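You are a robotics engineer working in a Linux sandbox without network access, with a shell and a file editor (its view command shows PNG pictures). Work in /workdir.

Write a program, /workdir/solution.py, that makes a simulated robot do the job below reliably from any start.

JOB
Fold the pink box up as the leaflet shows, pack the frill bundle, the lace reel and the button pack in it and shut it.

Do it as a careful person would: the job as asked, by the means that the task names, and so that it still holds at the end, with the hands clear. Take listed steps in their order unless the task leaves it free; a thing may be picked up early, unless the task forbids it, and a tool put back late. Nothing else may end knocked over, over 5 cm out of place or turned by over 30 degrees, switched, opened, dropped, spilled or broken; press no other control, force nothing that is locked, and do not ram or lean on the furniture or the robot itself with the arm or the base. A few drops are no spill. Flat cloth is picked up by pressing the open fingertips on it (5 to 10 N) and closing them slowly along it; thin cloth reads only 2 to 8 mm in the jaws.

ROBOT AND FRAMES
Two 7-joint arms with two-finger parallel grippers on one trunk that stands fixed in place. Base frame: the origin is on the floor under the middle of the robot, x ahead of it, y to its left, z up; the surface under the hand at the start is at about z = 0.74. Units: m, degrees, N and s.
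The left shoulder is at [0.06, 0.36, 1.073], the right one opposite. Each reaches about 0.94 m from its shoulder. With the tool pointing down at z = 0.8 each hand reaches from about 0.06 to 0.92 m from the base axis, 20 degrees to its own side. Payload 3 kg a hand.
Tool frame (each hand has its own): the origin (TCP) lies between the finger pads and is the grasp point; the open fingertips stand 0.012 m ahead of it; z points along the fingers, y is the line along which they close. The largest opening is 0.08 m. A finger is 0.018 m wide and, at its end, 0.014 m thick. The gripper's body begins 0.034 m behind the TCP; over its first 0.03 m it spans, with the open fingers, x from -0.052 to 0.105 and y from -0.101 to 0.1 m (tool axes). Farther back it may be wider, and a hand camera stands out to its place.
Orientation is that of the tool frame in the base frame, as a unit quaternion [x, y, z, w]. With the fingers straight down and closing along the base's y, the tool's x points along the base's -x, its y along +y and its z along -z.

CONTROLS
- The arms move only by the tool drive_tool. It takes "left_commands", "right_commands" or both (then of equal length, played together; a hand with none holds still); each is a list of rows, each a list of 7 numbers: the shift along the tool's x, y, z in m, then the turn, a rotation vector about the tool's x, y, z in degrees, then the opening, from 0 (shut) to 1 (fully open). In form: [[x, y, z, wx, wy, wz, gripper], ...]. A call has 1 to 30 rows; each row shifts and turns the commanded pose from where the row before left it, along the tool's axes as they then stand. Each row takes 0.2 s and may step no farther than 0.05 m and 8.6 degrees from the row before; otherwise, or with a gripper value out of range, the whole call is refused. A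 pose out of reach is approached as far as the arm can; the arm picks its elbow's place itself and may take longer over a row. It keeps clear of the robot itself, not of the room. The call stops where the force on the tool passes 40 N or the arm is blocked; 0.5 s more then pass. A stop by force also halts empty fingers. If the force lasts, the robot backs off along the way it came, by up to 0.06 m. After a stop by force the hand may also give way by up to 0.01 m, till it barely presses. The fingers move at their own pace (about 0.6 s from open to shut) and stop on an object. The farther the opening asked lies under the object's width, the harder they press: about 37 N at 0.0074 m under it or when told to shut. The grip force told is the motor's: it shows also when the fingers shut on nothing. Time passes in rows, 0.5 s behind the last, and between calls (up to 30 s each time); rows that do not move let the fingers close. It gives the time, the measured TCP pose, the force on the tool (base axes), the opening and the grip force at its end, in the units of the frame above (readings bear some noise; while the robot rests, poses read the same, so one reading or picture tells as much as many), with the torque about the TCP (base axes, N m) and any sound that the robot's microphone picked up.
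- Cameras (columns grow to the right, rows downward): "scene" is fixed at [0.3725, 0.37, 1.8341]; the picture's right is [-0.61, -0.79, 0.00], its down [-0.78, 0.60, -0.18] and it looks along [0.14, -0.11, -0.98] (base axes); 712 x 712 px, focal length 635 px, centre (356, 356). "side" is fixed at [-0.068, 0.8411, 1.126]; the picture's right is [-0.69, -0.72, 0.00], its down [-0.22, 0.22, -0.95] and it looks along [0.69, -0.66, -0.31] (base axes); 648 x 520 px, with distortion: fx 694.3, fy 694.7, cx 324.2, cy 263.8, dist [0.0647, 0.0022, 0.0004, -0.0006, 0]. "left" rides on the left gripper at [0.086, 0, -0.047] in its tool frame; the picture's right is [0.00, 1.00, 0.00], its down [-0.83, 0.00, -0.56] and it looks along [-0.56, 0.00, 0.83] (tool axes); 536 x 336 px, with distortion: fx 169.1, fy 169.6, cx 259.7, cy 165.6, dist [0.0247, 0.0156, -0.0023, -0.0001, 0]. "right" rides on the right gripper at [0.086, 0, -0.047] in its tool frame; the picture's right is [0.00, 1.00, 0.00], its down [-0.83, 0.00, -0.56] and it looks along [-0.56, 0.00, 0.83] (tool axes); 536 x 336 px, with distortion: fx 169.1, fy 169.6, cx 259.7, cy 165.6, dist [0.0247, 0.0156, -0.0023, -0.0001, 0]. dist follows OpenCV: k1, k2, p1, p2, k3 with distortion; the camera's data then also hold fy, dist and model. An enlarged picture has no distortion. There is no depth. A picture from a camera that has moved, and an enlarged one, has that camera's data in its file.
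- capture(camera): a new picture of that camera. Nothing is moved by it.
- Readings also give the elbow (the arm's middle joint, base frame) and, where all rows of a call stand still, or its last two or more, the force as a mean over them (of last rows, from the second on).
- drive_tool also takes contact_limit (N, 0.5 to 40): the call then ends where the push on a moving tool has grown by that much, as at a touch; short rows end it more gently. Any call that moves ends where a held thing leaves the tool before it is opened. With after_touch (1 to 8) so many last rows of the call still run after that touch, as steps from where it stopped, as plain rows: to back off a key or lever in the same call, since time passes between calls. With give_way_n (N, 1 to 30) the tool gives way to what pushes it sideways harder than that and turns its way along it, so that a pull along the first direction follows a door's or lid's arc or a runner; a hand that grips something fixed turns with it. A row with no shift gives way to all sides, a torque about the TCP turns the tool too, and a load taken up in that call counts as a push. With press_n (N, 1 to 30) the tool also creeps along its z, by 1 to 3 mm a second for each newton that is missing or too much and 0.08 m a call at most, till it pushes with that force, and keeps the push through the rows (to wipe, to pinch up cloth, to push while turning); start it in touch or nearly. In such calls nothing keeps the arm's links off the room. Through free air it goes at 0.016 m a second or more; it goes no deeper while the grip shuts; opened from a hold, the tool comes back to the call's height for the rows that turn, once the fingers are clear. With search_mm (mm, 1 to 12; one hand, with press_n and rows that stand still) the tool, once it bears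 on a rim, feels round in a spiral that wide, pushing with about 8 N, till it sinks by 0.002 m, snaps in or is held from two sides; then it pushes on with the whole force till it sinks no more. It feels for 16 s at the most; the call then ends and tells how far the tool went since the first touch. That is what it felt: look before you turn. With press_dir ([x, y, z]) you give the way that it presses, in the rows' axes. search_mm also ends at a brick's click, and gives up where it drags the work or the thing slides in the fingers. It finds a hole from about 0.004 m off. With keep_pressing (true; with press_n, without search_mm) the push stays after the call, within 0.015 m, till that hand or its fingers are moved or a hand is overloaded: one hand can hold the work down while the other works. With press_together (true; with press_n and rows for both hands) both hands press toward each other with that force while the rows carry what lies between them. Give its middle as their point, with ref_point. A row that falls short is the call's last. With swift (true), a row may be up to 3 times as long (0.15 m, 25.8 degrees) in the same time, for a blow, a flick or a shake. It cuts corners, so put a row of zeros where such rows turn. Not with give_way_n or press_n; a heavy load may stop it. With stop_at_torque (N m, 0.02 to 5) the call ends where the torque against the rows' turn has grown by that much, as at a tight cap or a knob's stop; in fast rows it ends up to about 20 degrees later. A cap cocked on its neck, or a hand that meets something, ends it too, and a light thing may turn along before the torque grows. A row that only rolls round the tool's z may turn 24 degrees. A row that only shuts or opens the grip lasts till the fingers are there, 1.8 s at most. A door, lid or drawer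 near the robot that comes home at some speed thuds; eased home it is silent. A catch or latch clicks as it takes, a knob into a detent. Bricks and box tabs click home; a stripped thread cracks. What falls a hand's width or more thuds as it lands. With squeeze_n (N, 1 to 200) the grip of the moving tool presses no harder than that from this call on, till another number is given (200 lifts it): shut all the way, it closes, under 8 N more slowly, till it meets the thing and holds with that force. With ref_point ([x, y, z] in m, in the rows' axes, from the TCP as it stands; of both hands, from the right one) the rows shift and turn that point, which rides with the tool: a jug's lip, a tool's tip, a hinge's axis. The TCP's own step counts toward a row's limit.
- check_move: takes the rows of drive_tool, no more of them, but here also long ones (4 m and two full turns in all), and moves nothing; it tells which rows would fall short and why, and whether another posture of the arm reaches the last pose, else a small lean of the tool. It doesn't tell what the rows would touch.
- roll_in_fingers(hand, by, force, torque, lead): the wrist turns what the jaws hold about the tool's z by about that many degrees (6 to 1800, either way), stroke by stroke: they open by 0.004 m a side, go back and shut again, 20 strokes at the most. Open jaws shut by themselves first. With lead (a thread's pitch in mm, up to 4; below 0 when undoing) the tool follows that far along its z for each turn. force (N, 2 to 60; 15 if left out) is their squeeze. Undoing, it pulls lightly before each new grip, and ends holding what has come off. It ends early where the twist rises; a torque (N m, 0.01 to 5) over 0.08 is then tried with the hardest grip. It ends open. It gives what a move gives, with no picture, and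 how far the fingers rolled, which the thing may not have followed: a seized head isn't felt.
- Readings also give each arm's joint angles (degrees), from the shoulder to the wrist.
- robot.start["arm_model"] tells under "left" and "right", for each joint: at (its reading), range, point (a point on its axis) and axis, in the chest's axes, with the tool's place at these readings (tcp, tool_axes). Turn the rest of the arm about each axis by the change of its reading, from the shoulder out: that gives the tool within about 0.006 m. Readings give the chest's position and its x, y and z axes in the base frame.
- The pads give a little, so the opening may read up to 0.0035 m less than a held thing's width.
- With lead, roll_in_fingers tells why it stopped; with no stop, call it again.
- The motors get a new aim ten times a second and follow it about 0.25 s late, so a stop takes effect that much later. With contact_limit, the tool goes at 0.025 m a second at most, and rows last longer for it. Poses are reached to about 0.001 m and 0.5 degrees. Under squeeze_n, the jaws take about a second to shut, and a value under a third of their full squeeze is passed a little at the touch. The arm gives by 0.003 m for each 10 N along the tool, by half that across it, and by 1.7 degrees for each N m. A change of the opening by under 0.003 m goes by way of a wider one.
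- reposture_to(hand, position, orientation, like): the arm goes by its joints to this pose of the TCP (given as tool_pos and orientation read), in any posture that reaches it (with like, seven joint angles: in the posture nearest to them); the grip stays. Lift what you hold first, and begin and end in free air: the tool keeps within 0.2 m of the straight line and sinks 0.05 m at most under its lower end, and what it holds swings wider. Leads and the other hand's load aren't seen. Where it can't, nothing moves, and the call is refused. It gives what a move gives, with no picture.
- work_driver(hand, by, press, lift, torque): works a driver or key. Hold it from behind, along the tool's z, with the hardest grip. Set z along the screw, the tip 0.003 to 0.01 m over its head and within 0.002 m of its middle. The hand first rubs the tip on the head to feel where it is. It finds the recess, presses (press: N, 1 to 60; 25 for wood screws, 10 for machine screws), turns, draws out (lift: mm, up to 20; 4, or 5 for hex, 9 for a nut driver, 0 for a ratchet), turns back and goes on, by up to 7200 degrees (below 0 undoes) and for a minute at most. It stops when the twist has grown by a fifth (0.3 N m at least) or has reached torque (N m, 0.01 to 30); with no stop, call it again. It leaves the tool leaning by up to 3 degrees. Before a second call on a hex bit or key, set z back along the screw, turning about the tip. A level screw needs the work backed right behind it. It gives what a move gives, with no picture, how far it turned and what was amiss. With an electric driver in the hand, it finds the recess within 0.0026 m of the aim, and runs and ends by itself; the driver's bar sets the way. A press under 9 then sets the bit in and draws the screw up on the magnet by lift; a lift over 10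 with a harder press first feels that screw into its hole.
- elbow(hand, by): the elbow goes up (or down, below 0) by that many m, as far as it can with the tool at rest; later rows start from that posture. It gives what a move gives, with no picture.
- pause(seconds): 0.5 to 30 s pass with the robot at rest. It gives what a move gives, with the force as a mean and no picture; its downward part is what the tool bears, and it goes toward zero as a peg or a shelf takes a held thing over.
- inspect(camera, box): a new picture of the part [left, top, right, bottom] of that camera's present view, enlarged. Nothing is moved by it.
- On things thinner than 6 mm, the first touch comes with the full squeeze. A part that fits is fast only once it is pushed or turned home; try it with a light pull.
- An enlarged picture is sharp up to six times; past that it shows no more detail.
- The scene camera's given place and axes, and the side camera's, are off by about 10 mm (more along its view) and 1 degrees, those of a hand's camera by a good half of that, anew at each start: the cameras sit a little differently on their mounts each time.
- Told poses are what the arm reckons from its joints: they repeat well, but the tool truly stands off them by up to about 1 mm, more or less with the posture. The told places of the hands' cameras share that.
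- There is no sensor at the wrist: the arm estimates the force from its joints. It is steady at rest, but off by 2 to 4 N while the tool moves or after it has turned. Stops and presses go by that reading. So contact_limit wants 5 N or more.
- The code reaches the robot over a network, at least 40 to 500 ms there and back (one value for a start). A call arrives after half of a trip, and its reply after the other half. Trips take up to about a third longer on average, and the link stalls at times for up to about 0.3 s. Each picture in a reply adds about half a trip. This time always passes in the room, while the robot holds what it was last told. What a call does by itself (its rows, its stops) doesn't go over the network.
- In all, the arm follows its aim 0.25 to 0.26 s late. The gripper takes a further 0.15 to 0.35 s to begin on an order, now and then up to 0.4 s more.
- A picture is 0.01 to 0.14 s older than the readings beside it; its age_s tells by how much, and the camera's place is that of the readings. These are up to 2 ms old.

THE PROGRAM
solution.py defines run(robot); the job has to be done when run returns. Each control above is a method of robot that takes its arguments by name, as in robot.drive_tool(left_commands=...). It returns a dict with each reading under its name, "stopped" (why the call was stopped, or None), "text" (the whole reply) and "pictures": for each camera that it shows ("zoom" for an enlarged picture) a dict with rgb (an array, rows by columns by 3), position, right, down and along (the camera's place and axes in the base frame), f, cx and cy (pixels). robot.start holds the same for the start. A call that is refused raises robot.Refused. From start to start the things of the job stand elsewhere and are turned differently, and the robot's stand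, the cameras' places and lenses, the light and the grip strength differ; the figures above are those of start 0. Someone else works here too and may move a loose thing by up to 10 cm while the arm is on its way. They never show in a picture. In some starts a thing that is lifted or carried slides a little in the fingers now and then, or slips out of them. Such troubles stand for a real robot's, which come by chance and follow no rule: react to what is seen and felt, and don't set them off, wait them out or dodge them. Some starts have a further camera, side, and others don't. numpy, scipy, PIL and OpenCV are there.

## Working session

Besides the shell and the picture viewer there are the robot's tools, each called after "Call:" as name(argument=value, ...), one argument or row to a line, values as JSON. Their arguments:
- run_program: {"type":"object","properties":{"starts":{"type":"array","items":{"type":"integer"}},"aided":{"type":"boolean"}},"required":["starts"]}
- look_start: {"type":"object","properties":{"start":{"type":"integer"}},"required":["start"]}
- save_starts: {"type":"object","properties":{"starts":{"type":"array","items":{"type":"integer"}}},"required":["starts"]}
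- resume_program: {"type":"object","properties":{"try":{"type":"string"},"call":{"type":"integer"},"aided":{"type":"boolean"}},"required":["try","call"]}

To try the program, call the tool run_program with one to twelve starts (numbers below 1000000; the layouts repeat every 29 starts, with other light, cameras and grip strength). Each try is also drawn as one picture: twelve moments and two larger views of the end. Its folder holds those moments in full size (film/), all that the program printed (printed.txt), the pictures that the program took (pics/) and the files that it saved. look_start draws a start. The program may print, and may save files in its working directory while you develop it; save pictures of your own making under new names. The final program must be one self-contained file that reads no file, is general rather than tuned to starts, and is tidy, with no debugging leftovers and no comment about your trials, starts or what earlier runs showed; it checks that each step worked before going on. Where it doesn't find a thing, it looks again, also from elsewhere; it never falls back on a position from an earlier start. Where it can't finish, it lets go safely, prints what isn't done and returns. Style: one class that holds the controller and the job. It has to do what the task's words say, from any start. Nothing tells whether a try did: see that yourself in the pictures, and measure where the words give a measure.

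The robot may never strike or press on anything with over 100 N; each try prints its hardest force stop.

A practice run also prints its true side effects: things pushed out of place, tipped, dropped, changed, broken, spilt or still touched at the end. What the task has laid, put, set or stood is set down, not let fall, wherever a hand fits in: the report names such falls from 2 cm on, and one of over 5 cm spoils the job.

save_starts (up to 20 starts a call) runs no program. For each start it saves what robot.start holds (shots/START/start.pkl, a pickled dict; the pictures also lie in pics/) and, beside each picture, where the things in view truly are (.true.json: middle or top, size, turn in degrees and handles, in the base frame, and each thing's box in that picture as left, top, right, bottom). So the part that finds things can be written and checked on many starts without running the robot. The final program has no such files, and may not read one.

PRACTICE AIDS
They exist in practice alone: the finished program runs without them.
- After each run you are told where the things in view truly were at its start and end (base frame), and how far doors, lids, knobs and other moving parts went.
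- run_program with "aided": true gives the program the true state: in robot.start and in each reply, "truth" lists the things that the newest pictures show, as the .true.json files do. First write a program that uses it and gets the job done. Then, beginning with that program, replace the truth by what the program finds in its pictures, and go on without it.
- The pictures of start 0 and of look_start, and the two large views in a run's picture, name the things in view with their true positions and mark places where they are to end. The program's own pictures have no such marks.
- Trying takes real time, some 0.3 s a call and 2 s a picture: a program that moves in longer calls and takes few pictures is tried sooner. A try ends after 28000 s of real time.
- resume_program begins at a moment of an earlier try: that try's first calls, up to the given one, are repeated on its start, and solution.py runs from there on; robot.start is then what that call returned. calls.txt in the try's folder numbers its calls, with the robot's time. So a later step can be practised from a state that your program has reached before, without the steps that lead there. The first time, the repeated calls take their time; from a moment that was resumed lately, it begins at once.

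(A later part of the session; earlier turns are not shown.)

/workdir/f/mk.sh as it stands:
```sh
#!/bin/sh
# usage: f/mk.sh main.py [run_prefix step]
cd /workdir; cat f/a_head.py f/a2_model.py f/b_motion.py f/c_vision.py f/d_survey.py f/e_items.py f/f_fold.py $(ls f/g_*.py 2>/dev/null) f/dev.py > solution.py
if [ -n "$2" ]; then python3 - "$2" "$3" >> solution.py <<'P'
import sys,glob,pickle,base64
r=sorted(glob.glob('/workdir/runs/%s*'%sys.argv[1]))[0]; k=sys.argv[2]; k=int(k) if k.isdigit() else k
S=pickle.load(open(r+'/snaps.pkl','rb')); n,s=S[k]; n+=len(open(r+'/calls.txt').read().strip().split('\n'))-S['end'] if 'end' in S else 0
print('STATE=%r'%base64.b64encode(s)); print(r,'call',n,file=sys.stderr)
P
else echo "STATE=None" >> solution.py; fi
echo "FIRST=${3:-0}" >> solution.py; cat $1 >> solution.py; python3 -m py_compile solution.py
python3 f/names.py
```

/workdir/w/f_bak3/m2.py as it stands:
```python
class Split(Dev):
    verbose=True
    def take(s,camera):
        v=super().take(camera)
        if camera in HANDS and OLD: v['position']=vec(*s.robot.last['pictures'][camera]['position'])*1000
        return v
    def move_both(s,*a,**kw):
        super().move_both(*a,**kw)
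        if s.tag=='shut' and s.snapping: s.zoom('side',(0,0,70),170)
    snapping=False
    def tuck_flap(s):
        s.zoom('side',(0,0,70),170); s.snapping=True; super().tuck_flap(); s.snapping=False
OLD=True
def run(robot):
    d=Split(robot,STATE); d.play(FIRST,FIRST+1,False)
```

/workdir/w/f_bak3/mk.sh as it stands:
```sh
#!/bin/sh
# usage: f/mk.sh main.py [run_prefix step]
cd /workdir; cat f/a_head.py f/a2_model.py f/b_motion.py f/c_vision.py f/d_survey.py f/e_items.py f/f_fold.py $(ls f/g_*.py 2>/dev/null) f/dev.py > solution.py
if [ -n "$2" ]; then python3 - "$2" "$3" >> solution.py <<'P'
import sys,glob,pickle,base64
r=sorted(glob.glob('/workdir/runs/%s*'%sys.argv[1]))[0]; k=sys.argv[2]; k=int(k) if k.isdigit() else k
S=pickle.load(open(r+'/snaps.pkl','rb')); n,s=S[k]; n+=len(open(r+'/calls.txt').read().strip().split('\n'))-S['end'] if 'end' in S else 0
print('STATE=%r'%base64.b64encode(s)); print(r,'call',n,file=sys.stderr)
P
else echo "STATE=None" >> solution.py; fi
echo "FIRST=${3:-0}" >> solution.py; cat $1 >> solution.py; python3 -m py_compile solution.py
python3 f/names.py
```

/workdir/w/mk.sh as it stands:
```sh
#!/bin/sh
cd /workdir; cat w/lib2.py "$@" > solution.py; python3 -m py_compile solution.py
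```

```bash
cd /workdir/f; cat a_head.py b_motion.py; cat dev.py m1.py m2.py
```

```text
"""Folds the pink mailer box, packs frill bundle, lace reel and button pack in it and shuts it.

Lengths are in mm and angles in degrees. Poses of the fingertips are given in the box frame: its
origin lies on the table under the middle of the box's base, X points toward the robot, Y toward
the lid and Z up. The arm at the front wall's end is FRONT, the one at the lid's end is LID.
"""
import re

import cv2
import numpy as np
from scipy import ndimage
from scipy.spatial.transform import Rotation

EX, EY, EZ = np.eye(3)
ARMS = FRONT, LID = -1, 1
SIDES = FAR, NEAR = -1, 1
HANDS = ('left', 'right')
TABLE = 740.0       # height of the table's top
TIP = 12.0          # from the TCP to the fingertips
FINGER = 14.0       # a fingertip's thickness
HALF_PAD = 9.0      # half a fingertip's width
HALF_CARD = 1.33    # half the card's thickness
TRIES = 5           # for each step of the job


def sin(angle):
    return np.sin(np.radians(angle))


def cos(angle):
    return np.cos(np.radians(angle))


def vec(*values):
    return np.array(values, float)


def turn(rotation_vector):
    return Rotation.from_rotvec(rotation_vector, degrees=True).as_matrix()


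def turn_between(first, second):
    return Rotation.from_matrix(first.T @ second).as_rotvec(degrees=True)


def wrap(angle, period=360.0):
    return (angle + period / 2) % period - period / 2


def tool_pose(tip, along, camera, gap=None):
    """TCP, tool axes and opening for fingertips at tip that point along, the hand camera on the given side."""
    z = along / np.linalg.norm(along)
    x = camera - z * (camera @ z)
    x = x / np.linalg.norm(x)
    return tip - TIP * z, np.column_stack([x, np.cross(z, x), z]), gap


def heading(angle):
    return vec(cos(angle), sin(angle))


def underside(angle):
    """The outer normal of a panel that has been raised by angle, as (out, up)."""
    return vec(sin(angle), -cos(angle))


def leading_corner(angle, lean, length, lap):
    """Where, as (out, up) from the crease, the corner of a leaning finger is that pushes a panel from outside."""
    edge = length * heading(angle) + HALF_CARD * underside(angle)
    return edge - lap * (vec(sin(lean), cos(lean)) if angle + lean < 90 else heading(angle))


class BoxPacker:
    def __init__(self, robot):
        self.robot = robot
        self.troubles = RuntimeError, ValueError, robot.Refused
        self.reading = robot.start
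        self.hand = {FRONT: 'left', LID: 'right'}
        self.aim = {hand: self.measured(hand) for hand in HANDS}
        self.opening = {hand: self.reading[hand + '_finger_gap'] * 1000 for hand in HANDS}
        self.clicks = 0
        self.white = {}
        self.box = np.zeros(3 + len(CREASES))
        self.items = {}
        self.held = None
        self.lean = np.zeros(2)
        self.places = {}
        self.mounts = {camera: np.zeros(6) for camera in ('scene', *HANDS)}
        self.set_frame((470, 0, 180))

    # ---------------------------------------------------------------- frames and poses

    def set_frame(self, place):
        """Puts the box frame at (x, y, yaw); it is mirrored if the lid lies to the robot's left."""
        self.place = vec(*place)
        self.origin = vec(place[0], place[1], TABLE)
        self.axes = turn(EZ * place[2]) @ self.handedness()

    def handedness(self):
        return np.diag([1 if self.hand[LID] == 'right' else -1, 1, 1])

    def pose(self, tip, along=-EZ, camera=EX, gap=None):
        return tool_pose(self.origin + self.axes @ vec(*tip), self.axes @ along, self.axes @ camera, gap)

    def shifted(self, arm, by=(0, 0, 0), gap=None):
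        position, axes = self.aim[self.hand[arm]]
        return position + self.axes @ vec(*by), axes, gap

    def lifted(self, arm, height):
        """The path straight up to a height, empty if the fingertips are higher already."""
        rise = height - self.tip(arm)[2]
        return [self.shifted(arm, (0, 0, rise))] if rise > 5 else []

    def pitched(self, pose, angle, pivot):
        """A pose turned about the line along X through pivot."""
        spin = self.axes @ turn(EX * angle) @ self.axes.T
        centre = self.origin + self.axes @ vec(*pivot)
        return centre + spin @ (pose[0] - centre), spin @ pose[1], pose[2]

    def measured(self, hand):
        return (vec(*self.reading[hand + '_tool_pos']) * 1000,
                Rotation.from_quat(self.reading[hand + '_orientation']).as_matrix())

    def tip(self, arm):
        position, axes = self.measured(self.hand[arm])
        return self.axes.T @ (position + TIP * axes[:, 2] - self.origin)

    def gap(self, arm):
        return self.reading[self.hand[arm] + '_finger_gap'] * 1000

    def force(self, arm):
        return self.axes.T @ vec(*self.reading[self.hand[arm] + '_contact_force'])

    # ---------------------------------------------------------------- motion

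    def interpolate(self, hand, path, step, swing):
        (position, axes), gap, poses = self.aim[hand], self.opening[hand], []
        for target, target_axes, new_gap in path:
            gap = gap if new_gap is None else new_gap
            spin = turn_between(axes, target_axes)
            count = int(np.ceil(max(np.linalg.norm(target - position) / step, np.linalg.norm(spin) / swing, 0.5) - 1e-6))
            poses += [(position + (target - position) * part, axes @ turn(spin * part), gap)
                      for part in np.arange(1, count + 1) / count]
            position, axes = target, target_axes
        return poses

    def row_to(self, hand, target, target_axes, gap):
        """The next row toward a pose. Rows are rounded as the robot rounds them, so that no error adds up."""
        position, axes = self.aim[hand]
        shift, spin = np.round(axes.T @ (target - position), 1), np.round(turn_between(axes, target_axes), 1)
        self.aim[hand], self.opening[hand] = (position + axes @ shift, axes @ turn(spin)), gap
        return [*map(float, shift / 1000), *map(float, spin), float(np.clip(gap / 80, 0, 1))]

    def move_both(self, front, lid, step=45, swing=8, still=0, slack=5, **options):
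        """Plays the two arms' paths together; raises RuntimeError if they are stopped or end over slack short.

        Card that slides out from between open fingers is no reason to stop.
        """
        paths = {self.hand[arm]: self.interpolate(self.hand[arm], path, step, swing)
                 for arm, path in ((FRONT, front), (LID, lid)) if path}
        length = max((len(poses) + still for poses in paths.values()), default=0)
        for first in range(0, length, 30):
            commands = {hand + '_commands': [self.row_to(hand, *poses[min(index, len(poses) - 1)])
                                             for index in range(first, min(first + 30, length))]
                        for hand, poses in paths.items()}
            self.reading = self.robot.drive_tool(**commands, **options)
            self.clicks += self.reading['text'].count('click')
            stopped, short = self.reading['stopped'], 'short' in self.reading['text']
            miss = max(self.miss(hand) for hand in paths)
            for hand in HANDS:
                if stopped or hand in paths and (short or self.strayed(hand)):
                    self.aim[hand] = self.measured(hand)
            if stopped and 'left the tool' in stopped and self.opening[re.search(r'(\w+) hand', stopped)[1]] > 0:
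                row = first + int(re.search(r'row (\d+)', stopped)[1])
                rest = [paths.get(self.hand[arm], []) for arm in ARMS]
                return self.move_both(*(poses[min(row, len(poses) - 1):] for poses in rest),
                                      step=step, swing=swing, still=still, slack=slack, **options)
            if stopped and 'contact_limit' in options:
                return
            if stopped or short and miss > slack:
                raise RuntimeError(stopped or 'a pose is out of reach')

    def move(self, arm, *path, **options):
        self.move_both(*((path, ()) if arm == FRONT else ((), path)), **options)

    def miss(self, hand):
        """How far a hand is from where it was sent; a degree counts as 2 mm."""
        (position, axes), (target, target_axes) = self.measured(hand), self.aim[hand]
        return max(np.linalg.norm(position - target), 2 * np.linalg.norm(turn_between(axes, target_axes)))

    def strayed(self, hand):
        """True if a hand that is up in the free air is not where it was sent."""
        return self.measured(hand)[0][2] > TABLE + 85 and self.miss(hand) > 4

    def reposture(self, hand, position, axes, like):
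        """Takes a hand to a pose by the arm's joints, in the posture nearest to the given joint angles."""
        self.reading = self.robot.reposture_to(hand=hand, position=(position / 1000).tolist(), like=list(like),
                                               orientation=Rotation.from_matrix(axes).as_quat().tolist())
        self.aim[hand] = self.measured(hand) if self.reading['stopped'] else (position, axes)

    def settle(self):
        """In free air: raises an elbow that has swung to the side, and puts a hand that is a little off on its aim."""
        for hand, side in zip(HANDS, (1, -1)):
            tool, elbow = (vec(*self.reading[hand + part][:2]) * 1000 - vec(*SHOULDER) * (1, side)
                           for part in ('_tool_pos', '_elbow'))
            if abs(tool[0] * elbow[1] - tool[1] * elbow[0]) > 45 * np.linalg.norm(tool):
                self.reading = self.robot.elbow(hand=hand, by=0.15)
            if self.miss(hand) > 1.2:
                self.reposture(hand, *self.aim[hand], self.reading[hand + '_joint angles'])

    def unwind(self):
        """Takes a lifted arm that has a joint near its end back to the posture in which it began."""
        for arm, hand in self.hand.items():
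            joints = self.robot.start['arm_model'][hand]
            room = np.abs(vec(*joints['range']) - vec(*self.reading[hand + '_joint angles'])[:, None]).min()
            if room < 5 and self.tip(arm)[2] > 140:
                self.reposture(hand, *self.aloft(arm)[-1][:2], joints['at'])

    def wait(self, seconds):
        self.reading = self.robot.pause(seconds=seconds)
        self.clicks += self.reading['text'].count('click')

    def move_pair(self, path, **options):
        """Moves both arms; path(arm) gives the poses of each."""
        self.move_both(path(FRONT), path(LID), **options)

    def carry(self, arms, goal):
        """Takes the box, held by the given arms, and its frame to the goal (x, y, yaw); the arms keep in step."""
        start, origin, axes = self.place, self.origin, self.axes
        rows = int(np.linalg.norm(goal[:2] - start[:2]) / 9 + abs(goal[2] - start[2]) / 2) + 1
        paths = {arm: [] for arm in ARMS}
        for part in np.arange(1, rows + 1) / rows:
            self.set_frame(start + part * (goal - start))
            spin = self.axes @ axes.T
            for arm in arms:
                position, tool = self.aim[self.hand[arm]]
                paths[arm].append((self.origin + spin @ (position - origin), spin @ tool, None))
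        self.box[:3] = goal
        self.move_pair(paths.get)

    def grip(self, arm, thinnest, thickest, **options):
        self.move(arm, self.shifted(arm, gap=0), **options)
        if not thinnest <= self.gap(arm) <= thickest:
            raise RuntimeError(f'the fingers shut at {self.gap(arm):.0f} mm')

    def let_go(self, arm):
        self.move(arm, self.shifted(arm, gap=30))
        self.move(arm, self.shifted(arm, (0, 0, 75)))

    def reach_edges(self, arms, pose_at):
        """Sets these arms' fingertips beside edges of the flat card and returns their heights, just clear of the table.

        pose_at(arm, height, clear) is the pose that far outside the edge. The table's height is felt on the card.
        """
        def follow(stops, step):
            self.move_pair(lambda arm: [pose_at(arm, *stop) for stop in stops(arm)] if arm in arms else [], step=step)

        def height(arm):
            return self.measured(self.hand[arm])[0][2] - pose_at(arm, 0, 0)[0][2]

        follow(lambda arm: [(20, -10)], 45)
        follow(lambda arm: [(6, -10)], 8)
        follow(lambda arm: [(0.8, -10)], 1)
        if max(map(height, arms)) > 6:
            raise RuntimeError('something lies on the card or under it')
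        wanted = {arm: min(height(arm) - 2.2, 1.8) for arm in arms}
        follow(lambda arm: [(18, -10), (18, 8), (6, 8)], 15)
        follow(lambda arm: [(wanted[arm], 8)], 1)
        return {arm: wanted[arm] - np.clip(height(arm) - wanted[arm], 0, 1.2) for arm in arms}

    def withdraw(self):
        """Opens both hands, draws them back from whatever they touch and lifts them apart."""
        def opened(arm):
            return [self.shifted(arm, gap=min(80, self.gap(arm) + 16))]

        def backed(arm):
            position, axes = self.aim[self.hand[arm]]
            return [(position - 45 * axes[:, 2], axes, None)]

        def lifted(arm):
            position, axes = self.aim[self.hand[arm]]
            return [(position + (0, 50 * self.side_of(arm), max(0, 170 - self.tip(arm)[2])), axes, None)]

        self.aim = {hand: self.measured(hand) for hand in HANDS}
        for path in (opened, backed, lifted):
            try:
                self.move_pair(path, step=15, still=2, slack=100, squeeze_n=200)
            except self.troubles as trouble:
                print(f'While drawing the hands back: {trouble}')

import pickle, base64, traceback
import sys
np.set_printoptions(precision=1, suppress=True, linewidth=200)
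SHORT={'front wall':'fw','wall top':'wt','inner wall':'iw','back wall':'bw','lid':'lid','flap':'fl'}
def short(n): return SHORT.get(n) or n[0][0]+'FN'[n[1]>0]+('fb'[n[2]>0] if len(n)>2 else '')
ARM_MODEL={'left': {'at': [2.91, -20.35, 4.83, 152.86, 2.28, 47.47, 5.9], 'range': [[-164.0, 164.0], [-99.0, 99.0], [-164.0, 164.0], [6.0, 174.0], [-164.0, 164.0], [-33.0, 179.0], [-209.0, 119.0]]}, 'right': {'at': [30.26, -2.05, 5.25, 128.02, 0.21, 54.02, 35.46], 'range': [[-164.0, 164.0], [-99.0, 99.0], [-164.0, 164.0], [6.0, 174.0], [-164.0, 164.0], [-33.0, 179.0], [-209.0, 119.0]]}}
class Proxy:
    def __init__(s,r): s.r=r; s.trace=[]; s.tag=''; s.start=r.start; s.n=0; s.T={}; s.fresh=set(); s.Refused=r.Refused; s.upd(r.start)
    def upd(s,o):
        t=o.get('truth'); s.fresh=set()
        for x in (t['things'] if isinstance(t,dict) else t or []): s.T[x['name']]=x; s.fresh.add(x['name'])
    def __getattr__(s,k):
        f=getattr(s.r,k)
        def g(**kw):
            s.n+=1; o=f(**kw); s.upd(o); s.last=o; s.trace.append((s.n,k,s.tag,{a:v for a,v in o.items() if a.startswith(('left_','right_')) or a in('t','stopped')})); return o
        return g
class Dev(BoxPacker):
    score=0; once=(); verbose=False; guided=False; tag=''
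    def __init__(s,robot,state=None):
        p=Proxy(robot)
        if 'left_tool_pos' not in p.start: p.start=p.pause(seconds=0.5)
        if 'arm_model' not in p.start: p.start=dict(p.start,arm_model=ARM_MODEL)
        super().__init__(p); s.log=[]; s.snaps={}; s.notes=[]
        if state: s.__dict__.update(pickle.loads(base64.b64decode(state)))
    def snap(s,k):
        s.snaps[k]=(s.robot.n,pickle.dumps({a:v for a,v in s.__dict__.items() if a not in('robot','troubles','reading','log','snaps','notes','verbose','guided','tag','shown','cams','joints')}))
    def take(s,camera):
        v=super().take(camera); p=dict(s.robot.last['pictures'][camera]); p.pop('rgb')
        s.log.append(dict(tag=s.tag,cam=camera,pic=p,truth=s.robot.last.get('truth'),box=s.box.copy(),items=dict(s.items),hand=dict(s.hand),white=dict(s.white),mounts={k:m.copy() for k,m in s.mounts.items()},
            reading={k:x for k,x in s.reading.items() if k not in('pictures','truth','arm_model')}))
        return v
    def tname(s,n):
        if isinstance(n,str): return 'pink box '+{'flap':'lid flap'}.get(n,n)
        lr='right' if n[1]*s.side_of(FRONT)>0 else 'left'
        return 'pink box '+lr+{'side':' side','wing':' lid wing'}.get(n[0],' '+('back' if n[-1]>0 else 'front')+' ear')
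    def true(s):
        T=s.robot.T
        if 'pink box' not in T: return None
        b=T['pink box']; a=b['yaw']
        for m,n in (('pink box back wall','pink box front wall'),('pink box right side','pink box left side')):
            if m in s.robot.fresh and n in s.robot.fresh:
                v=np.array(T[m]['pivot'])-T[n]['pivot']; a=np.degrees(np.arctan2(v[1],v[0]))-(0 if 'side' in m else 90); break
        return vec(b['centre'][0]*1000,b['centre'][1]*1000,s.box[2]+wrap(a-s.box[2]),*[T.get(s.tname(n),{}).get('now',np.nan) for n in CREASES])
    def angles(s):
        t=s.true()
        if t is None: return ''
        d=s.axes.T@(vec(*t[:2],TABLE)-s.origin)
        old=getattr(s,'shown',np.zeros(len(CREASES))); new=np.where(np.abs(t[3:]-old)>2,t[3:],old); s.shown=new
        return ' '.join(f'{short(n)}={a:.0f}' for n,a,b in zip(CREASES,new,old) if a!=b)+f" |{d[0]:.0f},{d[1]:.0f} y{wrap(t[2]-s.place[2]):.0f} t{s.robot.T['pink box']['tilt']:.0f}"
    def find_box(s,views,loose):
        s.log[-1]['loose']=list(loose); ok=super().find_box(views,loose); t=s.true(); s.share=s.borne_out(BOX,s.box,views)
        if t is None: print(f'  look {s.share:.2f}',s.box[:3],' '.join(f'{short(n)}={s.angle(n):.0f}' for n in loose)); return ok
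        e=s.box-t; bad=np.abs(e[:2]).max()>3 or abs(e[2])>1.2 or not ok
        off=' '.join(f'{short(n)}={a:.0f}/{b:.0f}' for n,a,b in zip(CREASES,s.box[3:],t[3:]) if n in loose and len(loose)<5 or abs(a-b)>(20 if n[0]=='ear' else 8))
        if s.verbose or bad or s.share<0.85 or any(abs(x)>15 for n,x in zip(CREASES,e[3:]) if n in loose): print(f"  look {s.share:.2f} e{e[:3]} {off}",'BAD'*int(bad))
        if s.guided and (bad or np.nanmax(np.abs(e[3:]))>10): s.box=np.where(np.isnan(t),s.box,t); s.set_frame(t[:3]); return True
        return ok
    def find_item(s,name,views,spots):
        f=super().find_item(name,views,spots); T=s.robot.T.get(name); s.log[-1].setdefault('sought',[]).append(name)
        if f is None: print(f' {name[:1]}?',end='')
        elif T:
            e=np.r_[f[:2]-np.multiply(T['centre'][:2],1000),wrap(f[2]-T['yaw'],180)*(name!='lace reel')]
            if s.verbose or views[0]['position'][2]<TABLE+150 and (np.abs(e[:2]).max()>5 or abs(e[2])>7): print(f"  {name[:5]} z{views[0]['position'][2]-TABLE:.0f} e{e}")
        return f
    def settle(s):
        n=s.robot.n; m=[s.miss(h) for h in HANDS]; super().settle()
        if s.robot.n>n and s.verbose or max(m)>2 or max(s.miss(h) for h in HANDS)>1.7: print('  settle',s.robot.n-n,np.array(m),np.array([s.miss(h) for h in HANDS]))
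    def strayed(s,h):
        r=super().strayed(h)
        if r: print('  strayed',s.robot.n,h,s.measured(h)[0]-s.aim[h][0],turn_between(s.measured(h)[1],s.aim[h][1]))
        return r
    def note(s,*a): print(*[str(x).replace('np.float64','') for x in a],end=' ')
    def brief(s,n): print('%.0f'%s.robot.T.get(s.tname(n),{}).get('now',-99),end=' ')
    def show(s,tag):
        f=lambda v:','.join('%.0f'%x for x in v).replace('-0,','0,')
        print(f'  {tag}:',*[f"{'FL'[a>0]}({f(s.tip(a))}) F({f(s.force(a))}) g{s.gap(a):.1f}" for a in ARMS],s.angles(),*([[round(x) for x in s.reading[s.hand[a]+'_joint angles']] for a in ARMS] if getattr(s,'joints',0) else ()))
    def move_both(s,front,lid,**kw):
        try: super().move_both(front,lid,**kw)
        except RuntimeError: s.show(f'STOP {s.robot.n}'); print('   ',[l[:150] for l in s.reading['text'].split('\n') if 'short' in l][:1]); raise
        ex=[l[:90] for l in s.reading['text'].split('\n') if 'heard' in l and 'click' not in l]
        ex+=[l[l.find('row'):][:110] for l in s.reading['text'].split('\n') if 'short' in l][:1]
        if ex: print('  ',s.robot.n,ex)
        if s.verbose: s.show(s.robot.n)
    def zoom(s,cam='side',p=(0,0,40),half=200):
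        s.cams=getattr(s,'cams',{})
        if cam not in s.cams:
            c=dict(s.robot.capture(camera=cam)['pictures'][cam]); c['size']=c.pop('rgb').shape[:2]; s.cams[cam]=c; s.log.append(None)
        c=s.cams[cam]; q=(s.origin+s.axes@vec(*p))/1000-c['position']; z=q@c['along']
        u=q@c['right']/z*c['f']+c['cx']; v=q@c['down']/z*c['f']+c['cy']; d=half/1000/z*c['f']; H,W=c['size']; e=d*H/W
        s.robot.inspect(camera=cam,box=[int(max(0,u-d)),int(max(0,v-e)),int(min(W,u+d)),int(min(H,v+e))]); s.log.append(None)
    def play(s,first=0,last=99,tries=True):
        s.__dict__.setdefault('held',None)
        try:
            for k,(_,pl,f,*a) in list(enumerate(s.steps()))[first:last]:
                s.snap(k); s.tag=f.__name__; s.robot.tag=k; print(k,end='; ')
                if tries and k not in s.once: s.attempt(pl,f,*a)
                else:
                    if pl: s.bring_to(pl)
                    f(*a)
            s.snap(k+1)
        except RuntimeError as e: print('FAILED',e); tries and s.recover()
        except Exception: traceback.print_exc()
        s.done()
    def done(s):
        s.snaps['end']=s.robot.n
        print('t',s.reading['t'],'calls',s.robot.n,s.angles()[-22:]); pickle.dump(s.log,open('log.pkl','wb')); pickle.dump(s.snaps,open('snaps.pkl','wb')); pickle.dump(s.robot.trace,open('trace.pkl','wb'))
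def run(robot):
    d=Dev(robot,STATE); d.play(FIRST)
class Split(Dev):
    def take(s,camera):
        v=super().take(camera)
        if camera in HANDS and OLD: v['position']=vec(*s.robot.last['pictures'][camera]['position'])*1000
        return v
    def lower_lid(s):
        s.verbose=True; super().lower_lid()
    def tuck_flap(s):
        super().tuck_flap(); s.verbose=False
OLD=True
def run(robot):
    d=Split(robot,STATE); d.play(FIRST,FIRST+1,False)
```

```bash
cd /workdir/f; cat f_fold.py g_z.py; diff ../w/f_bak3/g_lid.py g_lid.py
```

```text
    # ---------------------------------------------------------------- bringing the blank within reach

    def plan_places(self):
        """Where the box is to lie for each part of the work: clear of the table's edge and of what stands behind."""
        behind = ~self.bare & self.table & (np.abs(MAP[..., 1]) < 280) & (MAP[..., 0] > self.edge + 250)
        limit = MAP[behind.sum(axis=1) * CELL > 80, 0, 0].min(initial=900)
        bench = max(min(480, limit - 190), self.edge + 120, 435)
        side, yaw = self.side_of(FRONT), self.place[2] - wrap(self.place[2], 180)
        self.places = {'walls': vec(bench, 30 * side, yaw), 'lid': vec(bench, max(200, bench - 295) * side, yaw),
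                       'packing': vec(bench, 0, yaw + 90 * side)}

    def work_zone(self):
        return self.footprint(vec(*WORK_AREA) * (1, self.side_of(FRONT)), (self.places['walls'][0], 0, 0))

    def clear_way(self):
        """Sets aside the items that lie where the blank will be slid or folded."""
        goal, zone = self.places['walls'], self.work_zone()
        for part in np.linspace(0, 1, 9):
            zone |= self.footprint(BLANK_AREA, self.place + part * (goal - self.place))
        for _ in range(8):
            in_the_way = [name for name in ITEMS if (self.item_cells(name) & zone).any()]
            if not in_the_way:
                return
            self.set_aside(self.pick(in_the_way[0]), in_the_way[0], zone)
            self.seek_items(self.overview())
        raise RuntimeError('the items are still in the way')

    def slide_blank(self, goal):
        """Clamps the flat blank by its ends, lifts them a little and slides it to the goal."""
        def at(arm, height, clear):
            out, up = vec((196.7 if arm == FRONT else 331.9) + clear, height) + HALF_PAD * heading(3)
            return self.pose((0, arm * out, up), vec(0, arm * sin(3), -cos(3)), arm * EY, 80)

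        self.look()
        self.move_pair(lambda arm: [at(arm, 90, -10)])
        heights = self.reach_edges(ARMS, at)
        self.move_pair(lambda arm: [at(arm, heights[arm], -4.5)], step=1.2, still=1)
        self.move_pair(lambda arm: [at(arm, heights[arm] + 7, -4.5)], step=1.5)
        self.carry(ARMS, goal)
        self.move_pair(lambda arm: [at(arm, heights[arm] + 7, 8)], step=4)

    def slide_box(self, goal):
        """Takes the box by its far side wall and slides it to the goal."""
        self.move(LID, *self.aloft(LID))
        self.grip_side(FRONT, FAR, -10, 0)
        self.carry([FRONT], goal)
        self.let_go(FRONT)

    def bring_to(self, place):
        goal = self.places[place] + (0, 0, 360 * round((self.place[2] - self.places[place][2]) / 360))
        for _ in range(4):
            if np.linalg.norm(self.place[:2] - goal[:2]) < 15 and abs(self.place[2] - goal[2]) < 4:
                return
            (self.slide_box if self.angle(('side', FAR)) > 70 else self.slide_blank)(goal)
            self.look()
        raise RuntimeError('the box did not follow the hands')

    # ---------------------------------------------------------------- side walls and their ears

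    def outside(self, kind, arm, corner, lean=0, aside=0):
        """FRONT at the far or LID at the near one of two panels, the fingers' corner (out, up) from its crease."""
        crease, _, y = PAIRS[kind]
        out, up = corner + HALF_PAD * heading(-lean)
        return self.pose((arm * (crease + out), y + arm * aside, up), vec(-arm * sin(lean), 0, -cos(lean)), gap=44)

    def stand_by(self, kind):
        """Takes the hands past each other, on their way to or from a pair of panels."""
        y = PAIRS[kind][2]
        self.move_both([self.pose((-170, y - 90, 170))], [self.pose((180, y + 110, 195))])

    def press(self, kind, arm):
        """Presses the base or the lid flat on the table, near the crease on this arm's side."""
        for height, step in ((100, 45), (50, 45), (12, 10), (-2 if arm == FAR else -1, 1.5)):
            self.move(arm, self.outside(kind, arm, vec(-45, height), 15, 25), step=step)

    def leave_panel(self, kind, arm, expected, least):
        """Takes the hands off a side wall or wing and checks the angle at which it stays."""
        self.move_pair(lambda each: [self.shifted(each, (each * out, 0, up)) for out, up in ((6, 12), (15, 100))], step=20)
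        self.stand_by(kind)
        self.expect({(kind, arm): expected})
        self.look(*((kind, side) for side in SIDES))
        if self.angle((kind, arm)) < least:
            raise RuntimeError(f'a {kind} did not stay up')

    def lift_edge(self, kind, arm):
        """Lifts a flat side wall or wing by its edge; the second stroke gets under what the first has left raised."""
        def at(angle, radius, rise=0):
            return self.outside(kind, arm, radius * heading(angle) + (0, rise), np.interp(angle, (15, 55), (0, 15)))

        width = PAIRS[kind][1]
        if self.angle((kind, arm)) > 22:
            return
        self.stand_by(kind)
        for each in (NEAR, FAR):
            if each == arm:
                self.move(arm, at(0, width - 10, 90), at(0, width - 10, 20))
            else:
                self.press(kind, each)
        lowest = self.reach_edges([arm], lambda _, height, clear: at(0, width + clear, height))[arm]
        squeeze = 9 if arm == FAR else 12
        for height in (lowest, lowest + 1.5):
            self.move(arm, at(0, width + 8, height), step=3)
            self.move(arm, at(0, width - squeeze, height), step=1.5)
            self.move(arm, *(at(angle, width - np.interp(angle, (25, 64), (squeeze, 7)), height)
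                             for angle in (2, 5, *range(8, 65, 7))), still=6)
            self.move(arm, at(52, width - 2), at(40, width + 4), at(28, width + 12), at(10, width + 12), step=15)
        self.leave_panel(kind, arm, 30, 18)

    def fold_up(self, kind, arm):
        """Bends a lifted side wall or wing so far that it springs back upright, the far one of a pair first.

        The other hand presses the box down, or stops it at the foot of the panel that is up already.
        """
        def at(angle, clear=0, rise=0):
            lean = np.interp(angle, (60, 135), (0, 25))
            corner = leading_corner(angle, lean, PAIRS[kind][1], 14) + (clear, HALF_CARD + rise)
            return self.outside(kind, arm, corner, lean)

        self.stand_by(kind)
        if arm == FAR:
            self.press(kind, NEAR)
        self.move(arm, at(25, 18, 80), at(25, 18, 10))
        if arm == NEAR:
            self.move(FAR, *(self.outside(kind, FAR, corner, 20) for corner in ((28, 100), (28, 25))))
            self.move(FAR, *(self.outside(kind, FAR, corner, 20) for corner in ((12, 9), (2, 9))), step=5)
        self.move(arm, at(25, 14), *map(at, np.linspace(28, 154, 22)), step=8)
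        self.wait(6)
        self.move(arm, *map(at, np.linspace(144, 64, 9)), step=12)
        self.leave_panel(kind, arm, 88, 76)

    def on_side(self, arm, side, angle, radius, y=0, lean=0, gap=None):
        """The jaws astride a side wall that stands at angle, their tips radius from its crease."""
        up = vec(side * cos(angle), 0, sin(angle))
        tip = vec(side * 101.5, y, HALF_CARD) + radius * up
        return self.pose(tip, -up * cos(lean) - arm * EY * sin(lean), arm * EY, gap)

    def grip_side(self, arm, side, y, lean):
        angle = min(90, self.angle(('side', side)))
        self.move(arm, self.on_side(arm, side, 90, 110, y, lean, 44), self.on_side(arm, side, angle, 70, y, lean))
        self.move(arm, self.on_side(arm, side, angle, 36, y, lean), self.on_side(arm, side, 90, 36, y, lean), step=15)
        self.grip(arm, 1, 6)

    def fold_ear(self, side, arm):
        """One hand holds the side wall while the other sweeps the ear at its own end inward."""
        ear = 'ear', side, arm

        def at(angle, rise=0):
            along, behind = vec(-side * sin(angle), arm * cos(angle)), vec(side * cos(angle), arm * sin(angle))
            lean = np.interp(angle, (-18, 30), (14, 0)) if side == FAR else 16
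            finger = HALF_CARD + FINGER * abs(behind[0]) + HALF_PAD * abs(behind[1]) + 18 * sin(lean) * max(0, cos(angle))
            place = vec(side * 101.5, arm * 78.3) + 40 * along + finger * behind
            return self.pose((*place, 35 + rise), vec(side * sin(lean), -arm * sin(14), -1), arm * EY, 0)

        self.move(arm, self.pose((side * 100, arm * 160, 130), vec(max(0, side * sin(16)), 0, -1), arm * EY, 0))
        self.grip_side(-arm, side, -arm * 55, 22)
        self.move(arm, at(-18, 70), at(-18), step=30)
        self.move(arm, *map(at, np.linspace(0, 145, 11)), step=12)
        self.wait(4)
        self.move(arm, *map(at, np.linspace(130, 65, 5)), at(65, 70), step=20)
        self.let_go(-arm)
        self.expect({ear: 83})
        self.look(ear)
        if self.angle(ear) < 55:
            raise RuntimeError('an ear did not stay folded')

    # ---------------------------------------------------------------- the front wall

    def on_front(self, gap, height, lean=0, opening=None):
        """The jaws astride the front wall, the outer finger against it."""
        y, z = vec(-83, height) + gap / 2 * heading(lean)
        return self.pose((-20, y, z), vec(0, sin(lean), -cos(lean)), gap=gap if opening is None else opening)

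    def roll_front(self):
        """Raises the front wall and rolls the inner wall over the ears till its tabs click into the base."""
        def pushing(corner, lean):
            y, z = corner - (FINGER + 18) * heading(lean)
            return self.pose((-20, y, z), vec(0, sin(lean), -cos(lean)), gap=36)

        def raising(angle, clear=0, rise=0):
            lean = np.interp(angle, (0, 60, 100), (30, 25, 15))
            out, up = leading_corner(angle, lean, 109.7, 15)
            return pushing(vec(-81.5 - out - clear, HALF_CARD + up + rise), lean)

        def rolling(angle, radius):
            out, up = 6.8 * heading(45 + angle / 2) + radius * heading(angle) + HALF_CARD * underside(angle)
            return pushing(vec(-81.5 - out, 53 + HALF_CARD + up), np.interp(angle, (100, 170), (15, 0)))

        def tilted(pose, part=1):
            return self.pitched(pose, -14 * part, (0, 81.5, 0))

        self.grip_side(LID, NEAR, 52, 18)
        hold, parts = self.on_side(LID, NEAR, 90, 36, 52, 18), np.linspace(0, 1, 9)[1:]
        self.move(LID, tilted(hold), swing=3)
        self.move(FRONT, tilted(raising(0, 20, 80)), tilted(raising(0, 20)), step=30)
        self.move(FRONT, tilted(raising(0)), step=8)
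        self.move_both([tilted(raising(42 * part), 1 - part) for part in parts],
                       [tilted(hold, 1 - part) for part in parts])
        self.move(FRONT, *map(raising, np.linspace(42, 96, 10)))
        self.move(FRONT, *map(rolling, np.linspace(105, 175, 8), np.linspace(35, 27, 8)), step=8)
        self.move(FRONT, self.pose((-20, -72, 57)), self.pose((-20, -72, 46)),
                  self.pose((-20, -66, 40)), self.pose((-20, -66, 25)), step=4)
        self.clicks = 0
        self.move(FRONT, self.on_front(32, 22), self.on_front(28, 18), self.on_front(24, 14), still=3)
        self.move(FRONT, self.on_front(14, 14, opening=0), still=4)
        for _ in range(3):
            if self.clicks < 2:
                self.move(FRONT, self.on_front(12, 14, 10, 0), swing=4)
                self.move(FRONT, self.on_front(10, 14, -6, 0), self.on_front(10, 14, 0, 0), swing=4, slack=20)
        self.move(FRONT, self.on_front(10, 14, 0, 0))
        self.move(LID, self.shifted(LID, gap=30))
        self.move(LID, self.shifted(LID, (0, 10, 35)), self.shifted(LID, (0, 100, 105)))
        self.let_go(FRONT)
        self.expect({'front wall': 90, 'wall top': 80, 'inner wall': 100, ('side', FAR): 89, ('side', NEAR): 89})
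        self.expect({('ear', side, FRONT): 90 for side in SIDES})
        self.look('front wall', 'wall top', 'inner wall')
        if self.angle('front wall') < 80 or self.angle('wall top') + self.angle('inner wall') < 150:
            raise RuntimeError("the inner wall's tabs did not hold")

    # ---------------------------------------------------------------- the job

    def prepare(self):
        self.map_table(self.survey())
        self.plan_places()

    def steps(self):
        """The job's parts in the leaflet's order: what each achieves, where the box lies for it, and the call."""
        raising = self.lift_edge, self.fold_up
        return [('finding the box and the items', None, self.prepare), ('making room', None, self.clear_way),
                *(('the side walls', 'walls', step, 'side', side) for step in raising for side in SIDES),
                *(('the ears', 'walls', self.fold_ear, side, end) for side in SIDES for end in (LID, FRONT)),
                ('the front wall', 'walls', self.roll_front), ('the flap', 'lid', self.fold_back_and_flap),
                *(('the wings', 'lid', step, 'wing', side) for step in raising for side in SIDES),
                ('the back wall', 'lid', self.raise_back_wall),
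                *((f'packing the {name}', 'packing', self.pack, name) for name in ITEMS),
                ('shutting the lid', 'walls', self.shut)]

    def attempt(self, place, step, *arguments):
        """Runs a step with the box at its place, and again from a fresh look if it fails."""
        for number in range(1, TRIES + 1):
            try:
                if number > 1:
                    self.recover()
                    self.unwind()
                    if self.places:
                        self.look(*CREASES)
                if place:
                    self.bring_to(place)
                return step(*arguments)
            except self.troubles as trouble:
                if number == TRIES:
                    raise
                print(f'Trying again, as {trouble}.')

    def recover(self):
        """Sets down what is held and frees both hands."""
        self.aim = {hand: self.measured(hand) for hand in HANDS}
        if self.held:
            try:
                self.put_back()
            except self.troubles as trouble:
                print(f'Nothing was put back, as {trouble}.')
            self.held = None
        self.withdraw()

    def run(self):
        steps = self.steps()
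        for index, (_, *call) in enumerate(steps):
            try:
                self.attempt(*call)
            except self.troubles as trouble:
                self.recover()
                left = ', '.join(dict.fromkeys(step[0] for step in steps[index:]))
                print(f'Stopped, as {trouble}. Not done: {left}.')
                return
        print('The box is folded, packed and shut.')
122a123,145
>     def at_lid(self, angles, along, lean, gap, corner, out=0):
>         """Fingers with one of their corners on the lid: -2 and -1 are the rear finger's, 1 and 2 the front one's."""
>         offset = np.sign(corner) * (gap / 2 + FINGER * (abs(corner) - 1))
>         return self.behind(on_lid(*angles, along, HALF_CARD + out), lean, gap, offset)
> 
>     def stand_lid(self, first):
>         """Pushes the lid past upright by its end, and walks down it to the front finger. Returns the creases' angles."""
>         def astride(angles, out=0, away=0):
>             slope = angles.sum()
>             return self.at_lid(angles, 125 + away, min(58, 150 - slope), np.interp(slope, (94, 110), (78, 50)), -1, out)
> 
>         lid = np.interp(first[1], (10, 28), (26, 52))
>         upright = vec(116 - lid, lid)
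>         self.move(LID, astride(first, 10, 60))
>         self.move(LID, astride(first, 10), step=15)
>         self.move(LID, *map(astride, np.linspace(first, upright, 14)), step=15, slack=15)
>         self.move(LID, self.at_lid(upright, 125, 64, 50, -1), self.at_lid(upright, 111, 76, 50, -2), step=10, swing=6)
>         self.move(LID, *(self.at_lid(upright, 105, 76, gap, -2) for gap in (50, 40, 30, 20, 10, 4)),
>                   self.at_lid(upright, 65, 76, 4, -2), step=10)
>         self.move(LID, self.at_lid(upright, 65, 64, 4, -2),
>                   *(self.at_lid(upright, 97, 62 - gap / 4, gap, 2) for gap in range(4, 69, 8)), step=10, swing=4)
>         return upright
> 
124,139c147
<         """Brings the lid down over the box, with the jaws astride the corner of lid and flap."""
<         def astride(back, lid, out=0, away=0):
<             gap = np.interp(back + lid, (94, 110), (78, 50))
<             return self.behind(on_lid(back, lid, 125 + away, HALF_CARD + out), min(58, 150 - back - lid), gap, -gap / 2)
< 
<         back, lid = self.angle('back wall'), self.angle('lid')
<         if back + lid < 110:
<             self.move(FRONT, self.before(-100, 140), self.before(-66, 75), step=30)
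<             self.move(FRONT, self.before(-66, 61), step=2)
<         self.move(LID, astride(back, lid, 10, 60))
<         self.move(LID, astride(back, lid, 10), step=15)
<         backs = np.linspace(back, 90, 13)
<         self.move(LID, *map(astride, backs, np.maximum(lid, np.interp(backs, (50, 70, 86, 90), (0, 7, 15, 22)))), step=15)
<         self.move(FRONT, self.shifted(FRONT, (0, 0, 12)), step=3)
<         self.move(FRONT, self.before(-230, 130), step=35)
<         self.move(LID, *(astride(90, angle) for angle in np.linspace(max(lid, 26), 68, 11)), step=12)
---
>         """Brings the lid down over the box; the other hand clamps the front wall till the flap comes near.
141,144c149,152
<     def tuck_flap(self):
<         """One hand walks back on the lid and steers it by its rear corner; the other guides the flap into the box."""
<         def lid(along, slope=22):
<             return on_lid(90, 90 - slope, along, HALF_CARD)
---
>         The lower the back wall, the nearer to it the lid is pushed: else the wings would come down on the ears.
>         """
>         def pushing(place, out=0):
>             return self.at_lid(place[:2], place[2], np.interp(sum(place[:2]), (90, 158), (49, 18)), 68, 2, out)
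145a154,175
>         def clamping(back, height):
>             return self.pose((0, -83 - back, height), vec(0, 1, -1), -EY, 70)
> 
>         angles = vec(self.angle('back wall'), self.angle('lid'))
>         low, clamped = angles.sum() < 92, angles.sum() < 130
>         if clamped:
>             self.move(FRONT, clamping(50, 140), clamping(0, 68), step=30)
>             self.move(FRONT, clamping(0, 49), step=2)
>         angles = self.stand_lid(angles) if low else angles
>         place = vec(*angles, np.interp(angles[0], (50, 65, 90), (44, 34, 66)))
>         if not low:
>             self.move(LID, pushing(place, 80))
>         self.move(LID, pushing(place, 0 if low else 10), step=10)
>         if clamped:
>             first, place = place, vec(88, max(50, place[1]), place[2] + 6)
>             self.move(LID, *map(pushing, np.linspace(first, place, 10)))
>             self.move(FRONT, clamping(4, 60), step=3)
>         self.move(FRONT, self.before(-150, 104), step=35)
>         self.move(LID, *map(pushing, np.linspace(place, (90, 68, 74), 7)))
> 
>     def tuck_flap(self):
>         """One hand steers the lid by its rear corner while the other guides the flap into the box."""
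148c178
<             spans = [lid(along, slope) - rear for along in np.arange(40, 80, 0.2)]
---
>             spans = [on_lid(90, 90 - slope, along, HALF_CARD) - rear for along in np.arange(40, 80, 0.2)]
152,161c182,193
<         self.move(LID, self.behind(lid(125), 22, 50, -25), self.behind(lid(111), 40, 50, -39), step=10, swing=6)
<         self.move(LID, self.behind(lid(60), 40, 50, -39), step=10)
<         self.move(LID, self.behind(lid(60), 22, 50, -39), self.behind(lid(138), 18, 50, 39), step=10, swing=4)
<         self.move(LID, self.behind(lid(74), 18, 68, 48), astride(21), step=10, swing=4)
<         self.move(FRONT, self.before(-133, 102), step=20)
<         self.move(FRONT, *map(self.before, (-103, -91, -81, -69), (102, 95, 86, 80)), step=5)
<         self.move_both(list(map(self.before, (-69, -70, -70, -71, -72), (76, 72, 69, 69, 69))),
<                        list(map(astride, (19, 17, 15, 13, 11))))
<         self.move(FRONT, self.before(-88, 72), self.before(-113, 110), step=15)
<         self.move(LID, *map(astride, (8, 5, 2, 0)))
---
>         self.move(LID, astride(21), step=10, swing=4)
>         for deeper in (0, 3, 6):
>             self.move(FRONT, self.before(-133, 104 + deeper), step=20)
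>             self.move(FRONT, *map(self.before, (-103, -91, -79, -61 + deeper), vec(104, 98, 90, 85) + deeper), step=5)
>             self.move_both(list(map(self.before, vec(-61, -62, -63, -64, -66, -69) + deeper, (82, 77, 72, 69, 69, 69))),
>                            list(map(astride, (19, 17, 15, 13, 11, 9))))
>             if self.force(LID)[2] < 8:
>                 self.move(FRONT, self.before(-88, 72), self.before(-113, 110), step=15)
>                 return self.move(LID, *map(astride, (6, 4, 2, 0)))
>             self.move(LID, *map(astride, (13, 17, 21)))
>             self.move(FRONT, self.before(-133, 69), step=10)
>         raise RuntimeError('the flap did not go into the box')
```

```bash
cd /workdir; cat w/tr.py; ls runs | tail -40; cat runs/108*/printed.txt | cut -c1-200
```

```text
import pickle,sys,glob,numpy as np
r=sorted(glob.glob('/workdir/runs/%s*'%sys.argv[1]))[0]
T=pickle.load(open(r+'/trace.pkl','rb'))
a,b=int(sys.argv[2]),int(sys.argv[3])
f=lambda v,k=1:','.join('%.0f'%(x*k) for x in v)
for n,k,tag,o in T:
    if a<=n<=b and 'left_tool_pos' in o and k!='capture':
        print(n,k[:5],tag,o['t'],*[f"{h[0]}({f(o[h+'_tool_pos'],1000)}) F({f(o[h+'_contact_force'])}) [{f(o[h+'_joint angles'])}]" for h in ('left','right')],(o['stopped'] or '')[:30])
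092_start46
093_start38
093_start42
093_start44
093_start46
093_start47
093_start49
094_start44
095_start44
096_start44
097_start44
098_start38
099_start38
100_start49
101_start49
102_start49
103_start49
104_start67
104_start73
104_start75
104_start78
105_start59
105_start61
105_start62
105_start63
105_start65
105_start68
106_start68
107_start69
107_start70
107_start72
107_start74
107_start77
107_start79
107_start80
108_start70
109_start79
110_start70
111_start70
112_start70
11;   1: F(2,-190,199) F(2,4,-0) g79.6 L(62,482,290) F(-1,2,-4) g79.9 fw=90 wt=81 iw=98 sF=89 eFf=90 eFb=81 sN=90 eNf=90 eNb=81 |3,-1 y1 t0
  2: F(-101,-10,71) F(4,4,-0) g43.9 L(62,482,290) F(-2,2,-3) g79.9  |3,-1 y1 t0
  3: F(-101,-10,37) F(2,4,0) g43.9 L(62,482,290) F(-2,1,-3) g79.9  |3,-1 y1 t0
  4: F(-101,-10,37) F(3,4,1) g2.7 L(62,482,290) F(-2,1,-3) g79.9  |1,-2 y0 t0
  5: F(-102,-10,37) F(3,4,-0) g2.7 L(60,650,290) F(-2,2,-3) g79.9  |1,-2 y0 t0
  6: F(-101,-11,37) F(3,3,-0) g29.6 L(60,650,290) F(-3,2,-3) g79.9  |1,-2 y0 t0
  7: F(-101,-10,113) F(2,2,-0) g29.6 L(60,650,290) F(-2,1,-3) g79.9  |1,-2 y0 t0
  8: F(0,-190,200) F(2,4,1) g79.9 L(0,260,199) F(0,1,0) g79.9  |1,-2 y0 t0
  settle 2 [0.5 1. ] [0.8 0.8]
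  look 1.00 e[ 2.5 -1.6 -0.3] wt=66/81 
  13: F(-102,-48,72) F(2,1,2) g43.9 L(0,261,200) F(0,1,-0) g79.9  |2,-2 y0 t0
  14: F(-101,-48,37) F(3,2,0) g43.9 L(0,261,200) F(0,1,0) g79.9  |2,-2 y0 t0
  15: F(-101,-48,37) F(3,2,0) g2.7 L(0,261,200) F(0,1,0) g79.9  |1,-2 y-0 t0
  16: F(-102,-55,43) F(4,3,-0) g2.7 L(0,261,200) F(0,1,0) g79.9  |0,-4 y0 t10
  17: F(-102,-55,43) F(3,2,1) g2.7 L(30,325,92) F(-2,0,-2) g72.1  |0,-4 y0 t10
  18: F(-102,-55,43) F(2,3,1) g2.7 L(30,294,59) F(-2,0,-2) g72.1  |0,-4 y0 t10
  19: F(-102,-54,43) F(3,5,1) g2.7 L(30,292,59) F(-3,-3,-2) g2.7 fl=39 |0,-3 y0 t10
  20: F(-102,-48,38) F(4,4,2) g2.7 L(30,277,97) F(-2,-1,-4) g2.7 lid=11 fl=28 |0,-1 y0 t1
  21: F(-102,-48,38) F(2,2,1) g2.7 L(29,242,150) F(-1,1,-4) g2.7 lid=19 fl=21 |0,-1 y0 t2
  22: F(-102,-48,38) F(3,4,4) g2.7 L(29,198,187) F(-2,3,-5) g2.7 lid=33 fl=13 |1,0 y0 t3
  23: F(-101,-48,38) F(2,3,3) g2.7 L(30,147,211) F(-2,4,-3) g2.7 lid=30 fl=9 eFb=86 |1,-1 y0 t2
  24: F(-102,-48,38) F(3,2,3) g2.7 L(30,92,221) F(-1,4,-0) g2.7 fl=4 |0,-1 y0 t2
   25 ['row 1 (row 1: the arm would meet the other arm; short by 0.006 m and 1.0 degrees)']
  25: F(-102,-48,38) F(4,3,4) g2.7 L(30,80,221) F(0,4,-3) g2.7 bw=66 |0,-1 y0 t2
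  27: F(-101,-48,38) F(3,4,2) g2.7 L(31,156,206) F(0,1,-3) g2.7 lid=25 fl=25 |0,-1 y0 t2
  28: F(-101,-48,38) F(3,3,1) g2.7 L(31,218,167) F(0,3,-1) g2.7 lid=20 fl=47 |0,-1 y0 t1
  29: F(-102,-48,38) F(3,4,1) g2.7 L(30,263,109) F(-1,1,-3) g2.7 lid=13 fl=69 eFb=82 |0,-1 y0 t1
  30: F(-102,-47,38) F(3,5,1) g2.7 L(30,284,39) F(-2,0,-2) g2.7 lid=10 fl=91 |0,-1 y0 t1
  31: F(-101,-48,38) F(3,6,1) g2.7 L(31,285,15) F(-2,1,-0) g2.7 lid=4 fl=99 |0,-1 y0 t1
  32: F(-102,-48,38) F(2,5,0) g2.7 L(30,283,15) F(-2,2,-3) g2.7 bw=-4 fl=107 |0,-1 y0 t1
  34: F(-101,-48,38) F(3,5,1) g2.7 L(30,286,58) F(-3,-1,-5) g2.4 lid=9 fl=62 |0,-1 y0 t1
  35: F(-102,-48,38) F(2,3,0) g2.7 L(30,286,58) F(-3,1,-3) g29.6  |0,-2 y0 t1
  36: F(-102,-48,38) F(1,2,0) g2.7 L(31,310,151) F(-1,1,-5) g29.6 bw=4 |0,-2 y0 t1
  37: F(-101,-48,37) F(2,2,1) g29.6 L(31,310,151) F(-1,1,-4) g29.6  |0,-2 y0 t0
  38: F(-102,-48,113) F(3,4,0) g29.6 L(31,310,150) F(-1,2,-2) g29.6  |0,-2 y0 t0
  39: F(0,-190,201) F(4,4,0) g79.6 L(1,260,199) F(1,1,-0) g79.9  |0,-2 y0 t0
  settle 1 [0.7 1.2] [0.7 0.5]
  look 0.94 e[ 2.4 -0.7 -0.5] wt=66/81 bw=5/4 lid=6/9 fl=72/62 
t 491.9 calls 42  |2,-1 y1 t0
```

```bash
cd /workdir; f/mk.sh f/m2.py 107_start79 20; grep -h "^20\|bw=" runs/10[457]_start*/printed.txt | cut -c1-120 | head -5; cat w/lg.py
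```

```text
  look 0.94 e[ 1.  -1.  -0.2] bw=9/8 lid=4/6 fl=72/62 
12; 10 66 13; 51 57 14; 15; 16;   look 0.98 e[ 1.  -1.  -0.1] bw=35/37 lid=12/8 fl=53/61 
19; 20; t 1005.5 calls 446 bench [np.float64(515.0), np.float64(515.0), np.float64(515.0)] fw=90 wt=81 iw=98 bw=88 lid=9
  look 0.93 e[ 0.5 -0.4 -0.3] bw=12/10 lid=2/4 fl=71/62 
12; 20 63 13; 53 59 14; 15; 16;   look 0.99 e[ 0.9 -0.6 -0.6] bw=37/37 lid=7/5 fl=48/60 
import pickle,sys,glob,numpy as np
r=sorted(glob.glob('/workdir/runs/%s*'%sys.argv[1]))[0]
L=pickle.load(open(r+'/log.pkl','rb')); tags=sys.argv[2].split(','); last=None
for i,e in enumerate(L):
    if e and e['tag'] in tags and 'loose' in e:
        t=e['truth']; t=t['things'] if isinstance(t,dict) else t
        T={x['name']:x.get('now') for x in t}
        s=[T.get('pink box '+n) for n in('back wall','lid','lid flap')]
        print(i,e['tag'],round(e['reading']['t']),'true',s,'prior',np.round(e['box'][6:9]))/workdir/runs/107_start79 call 457
```

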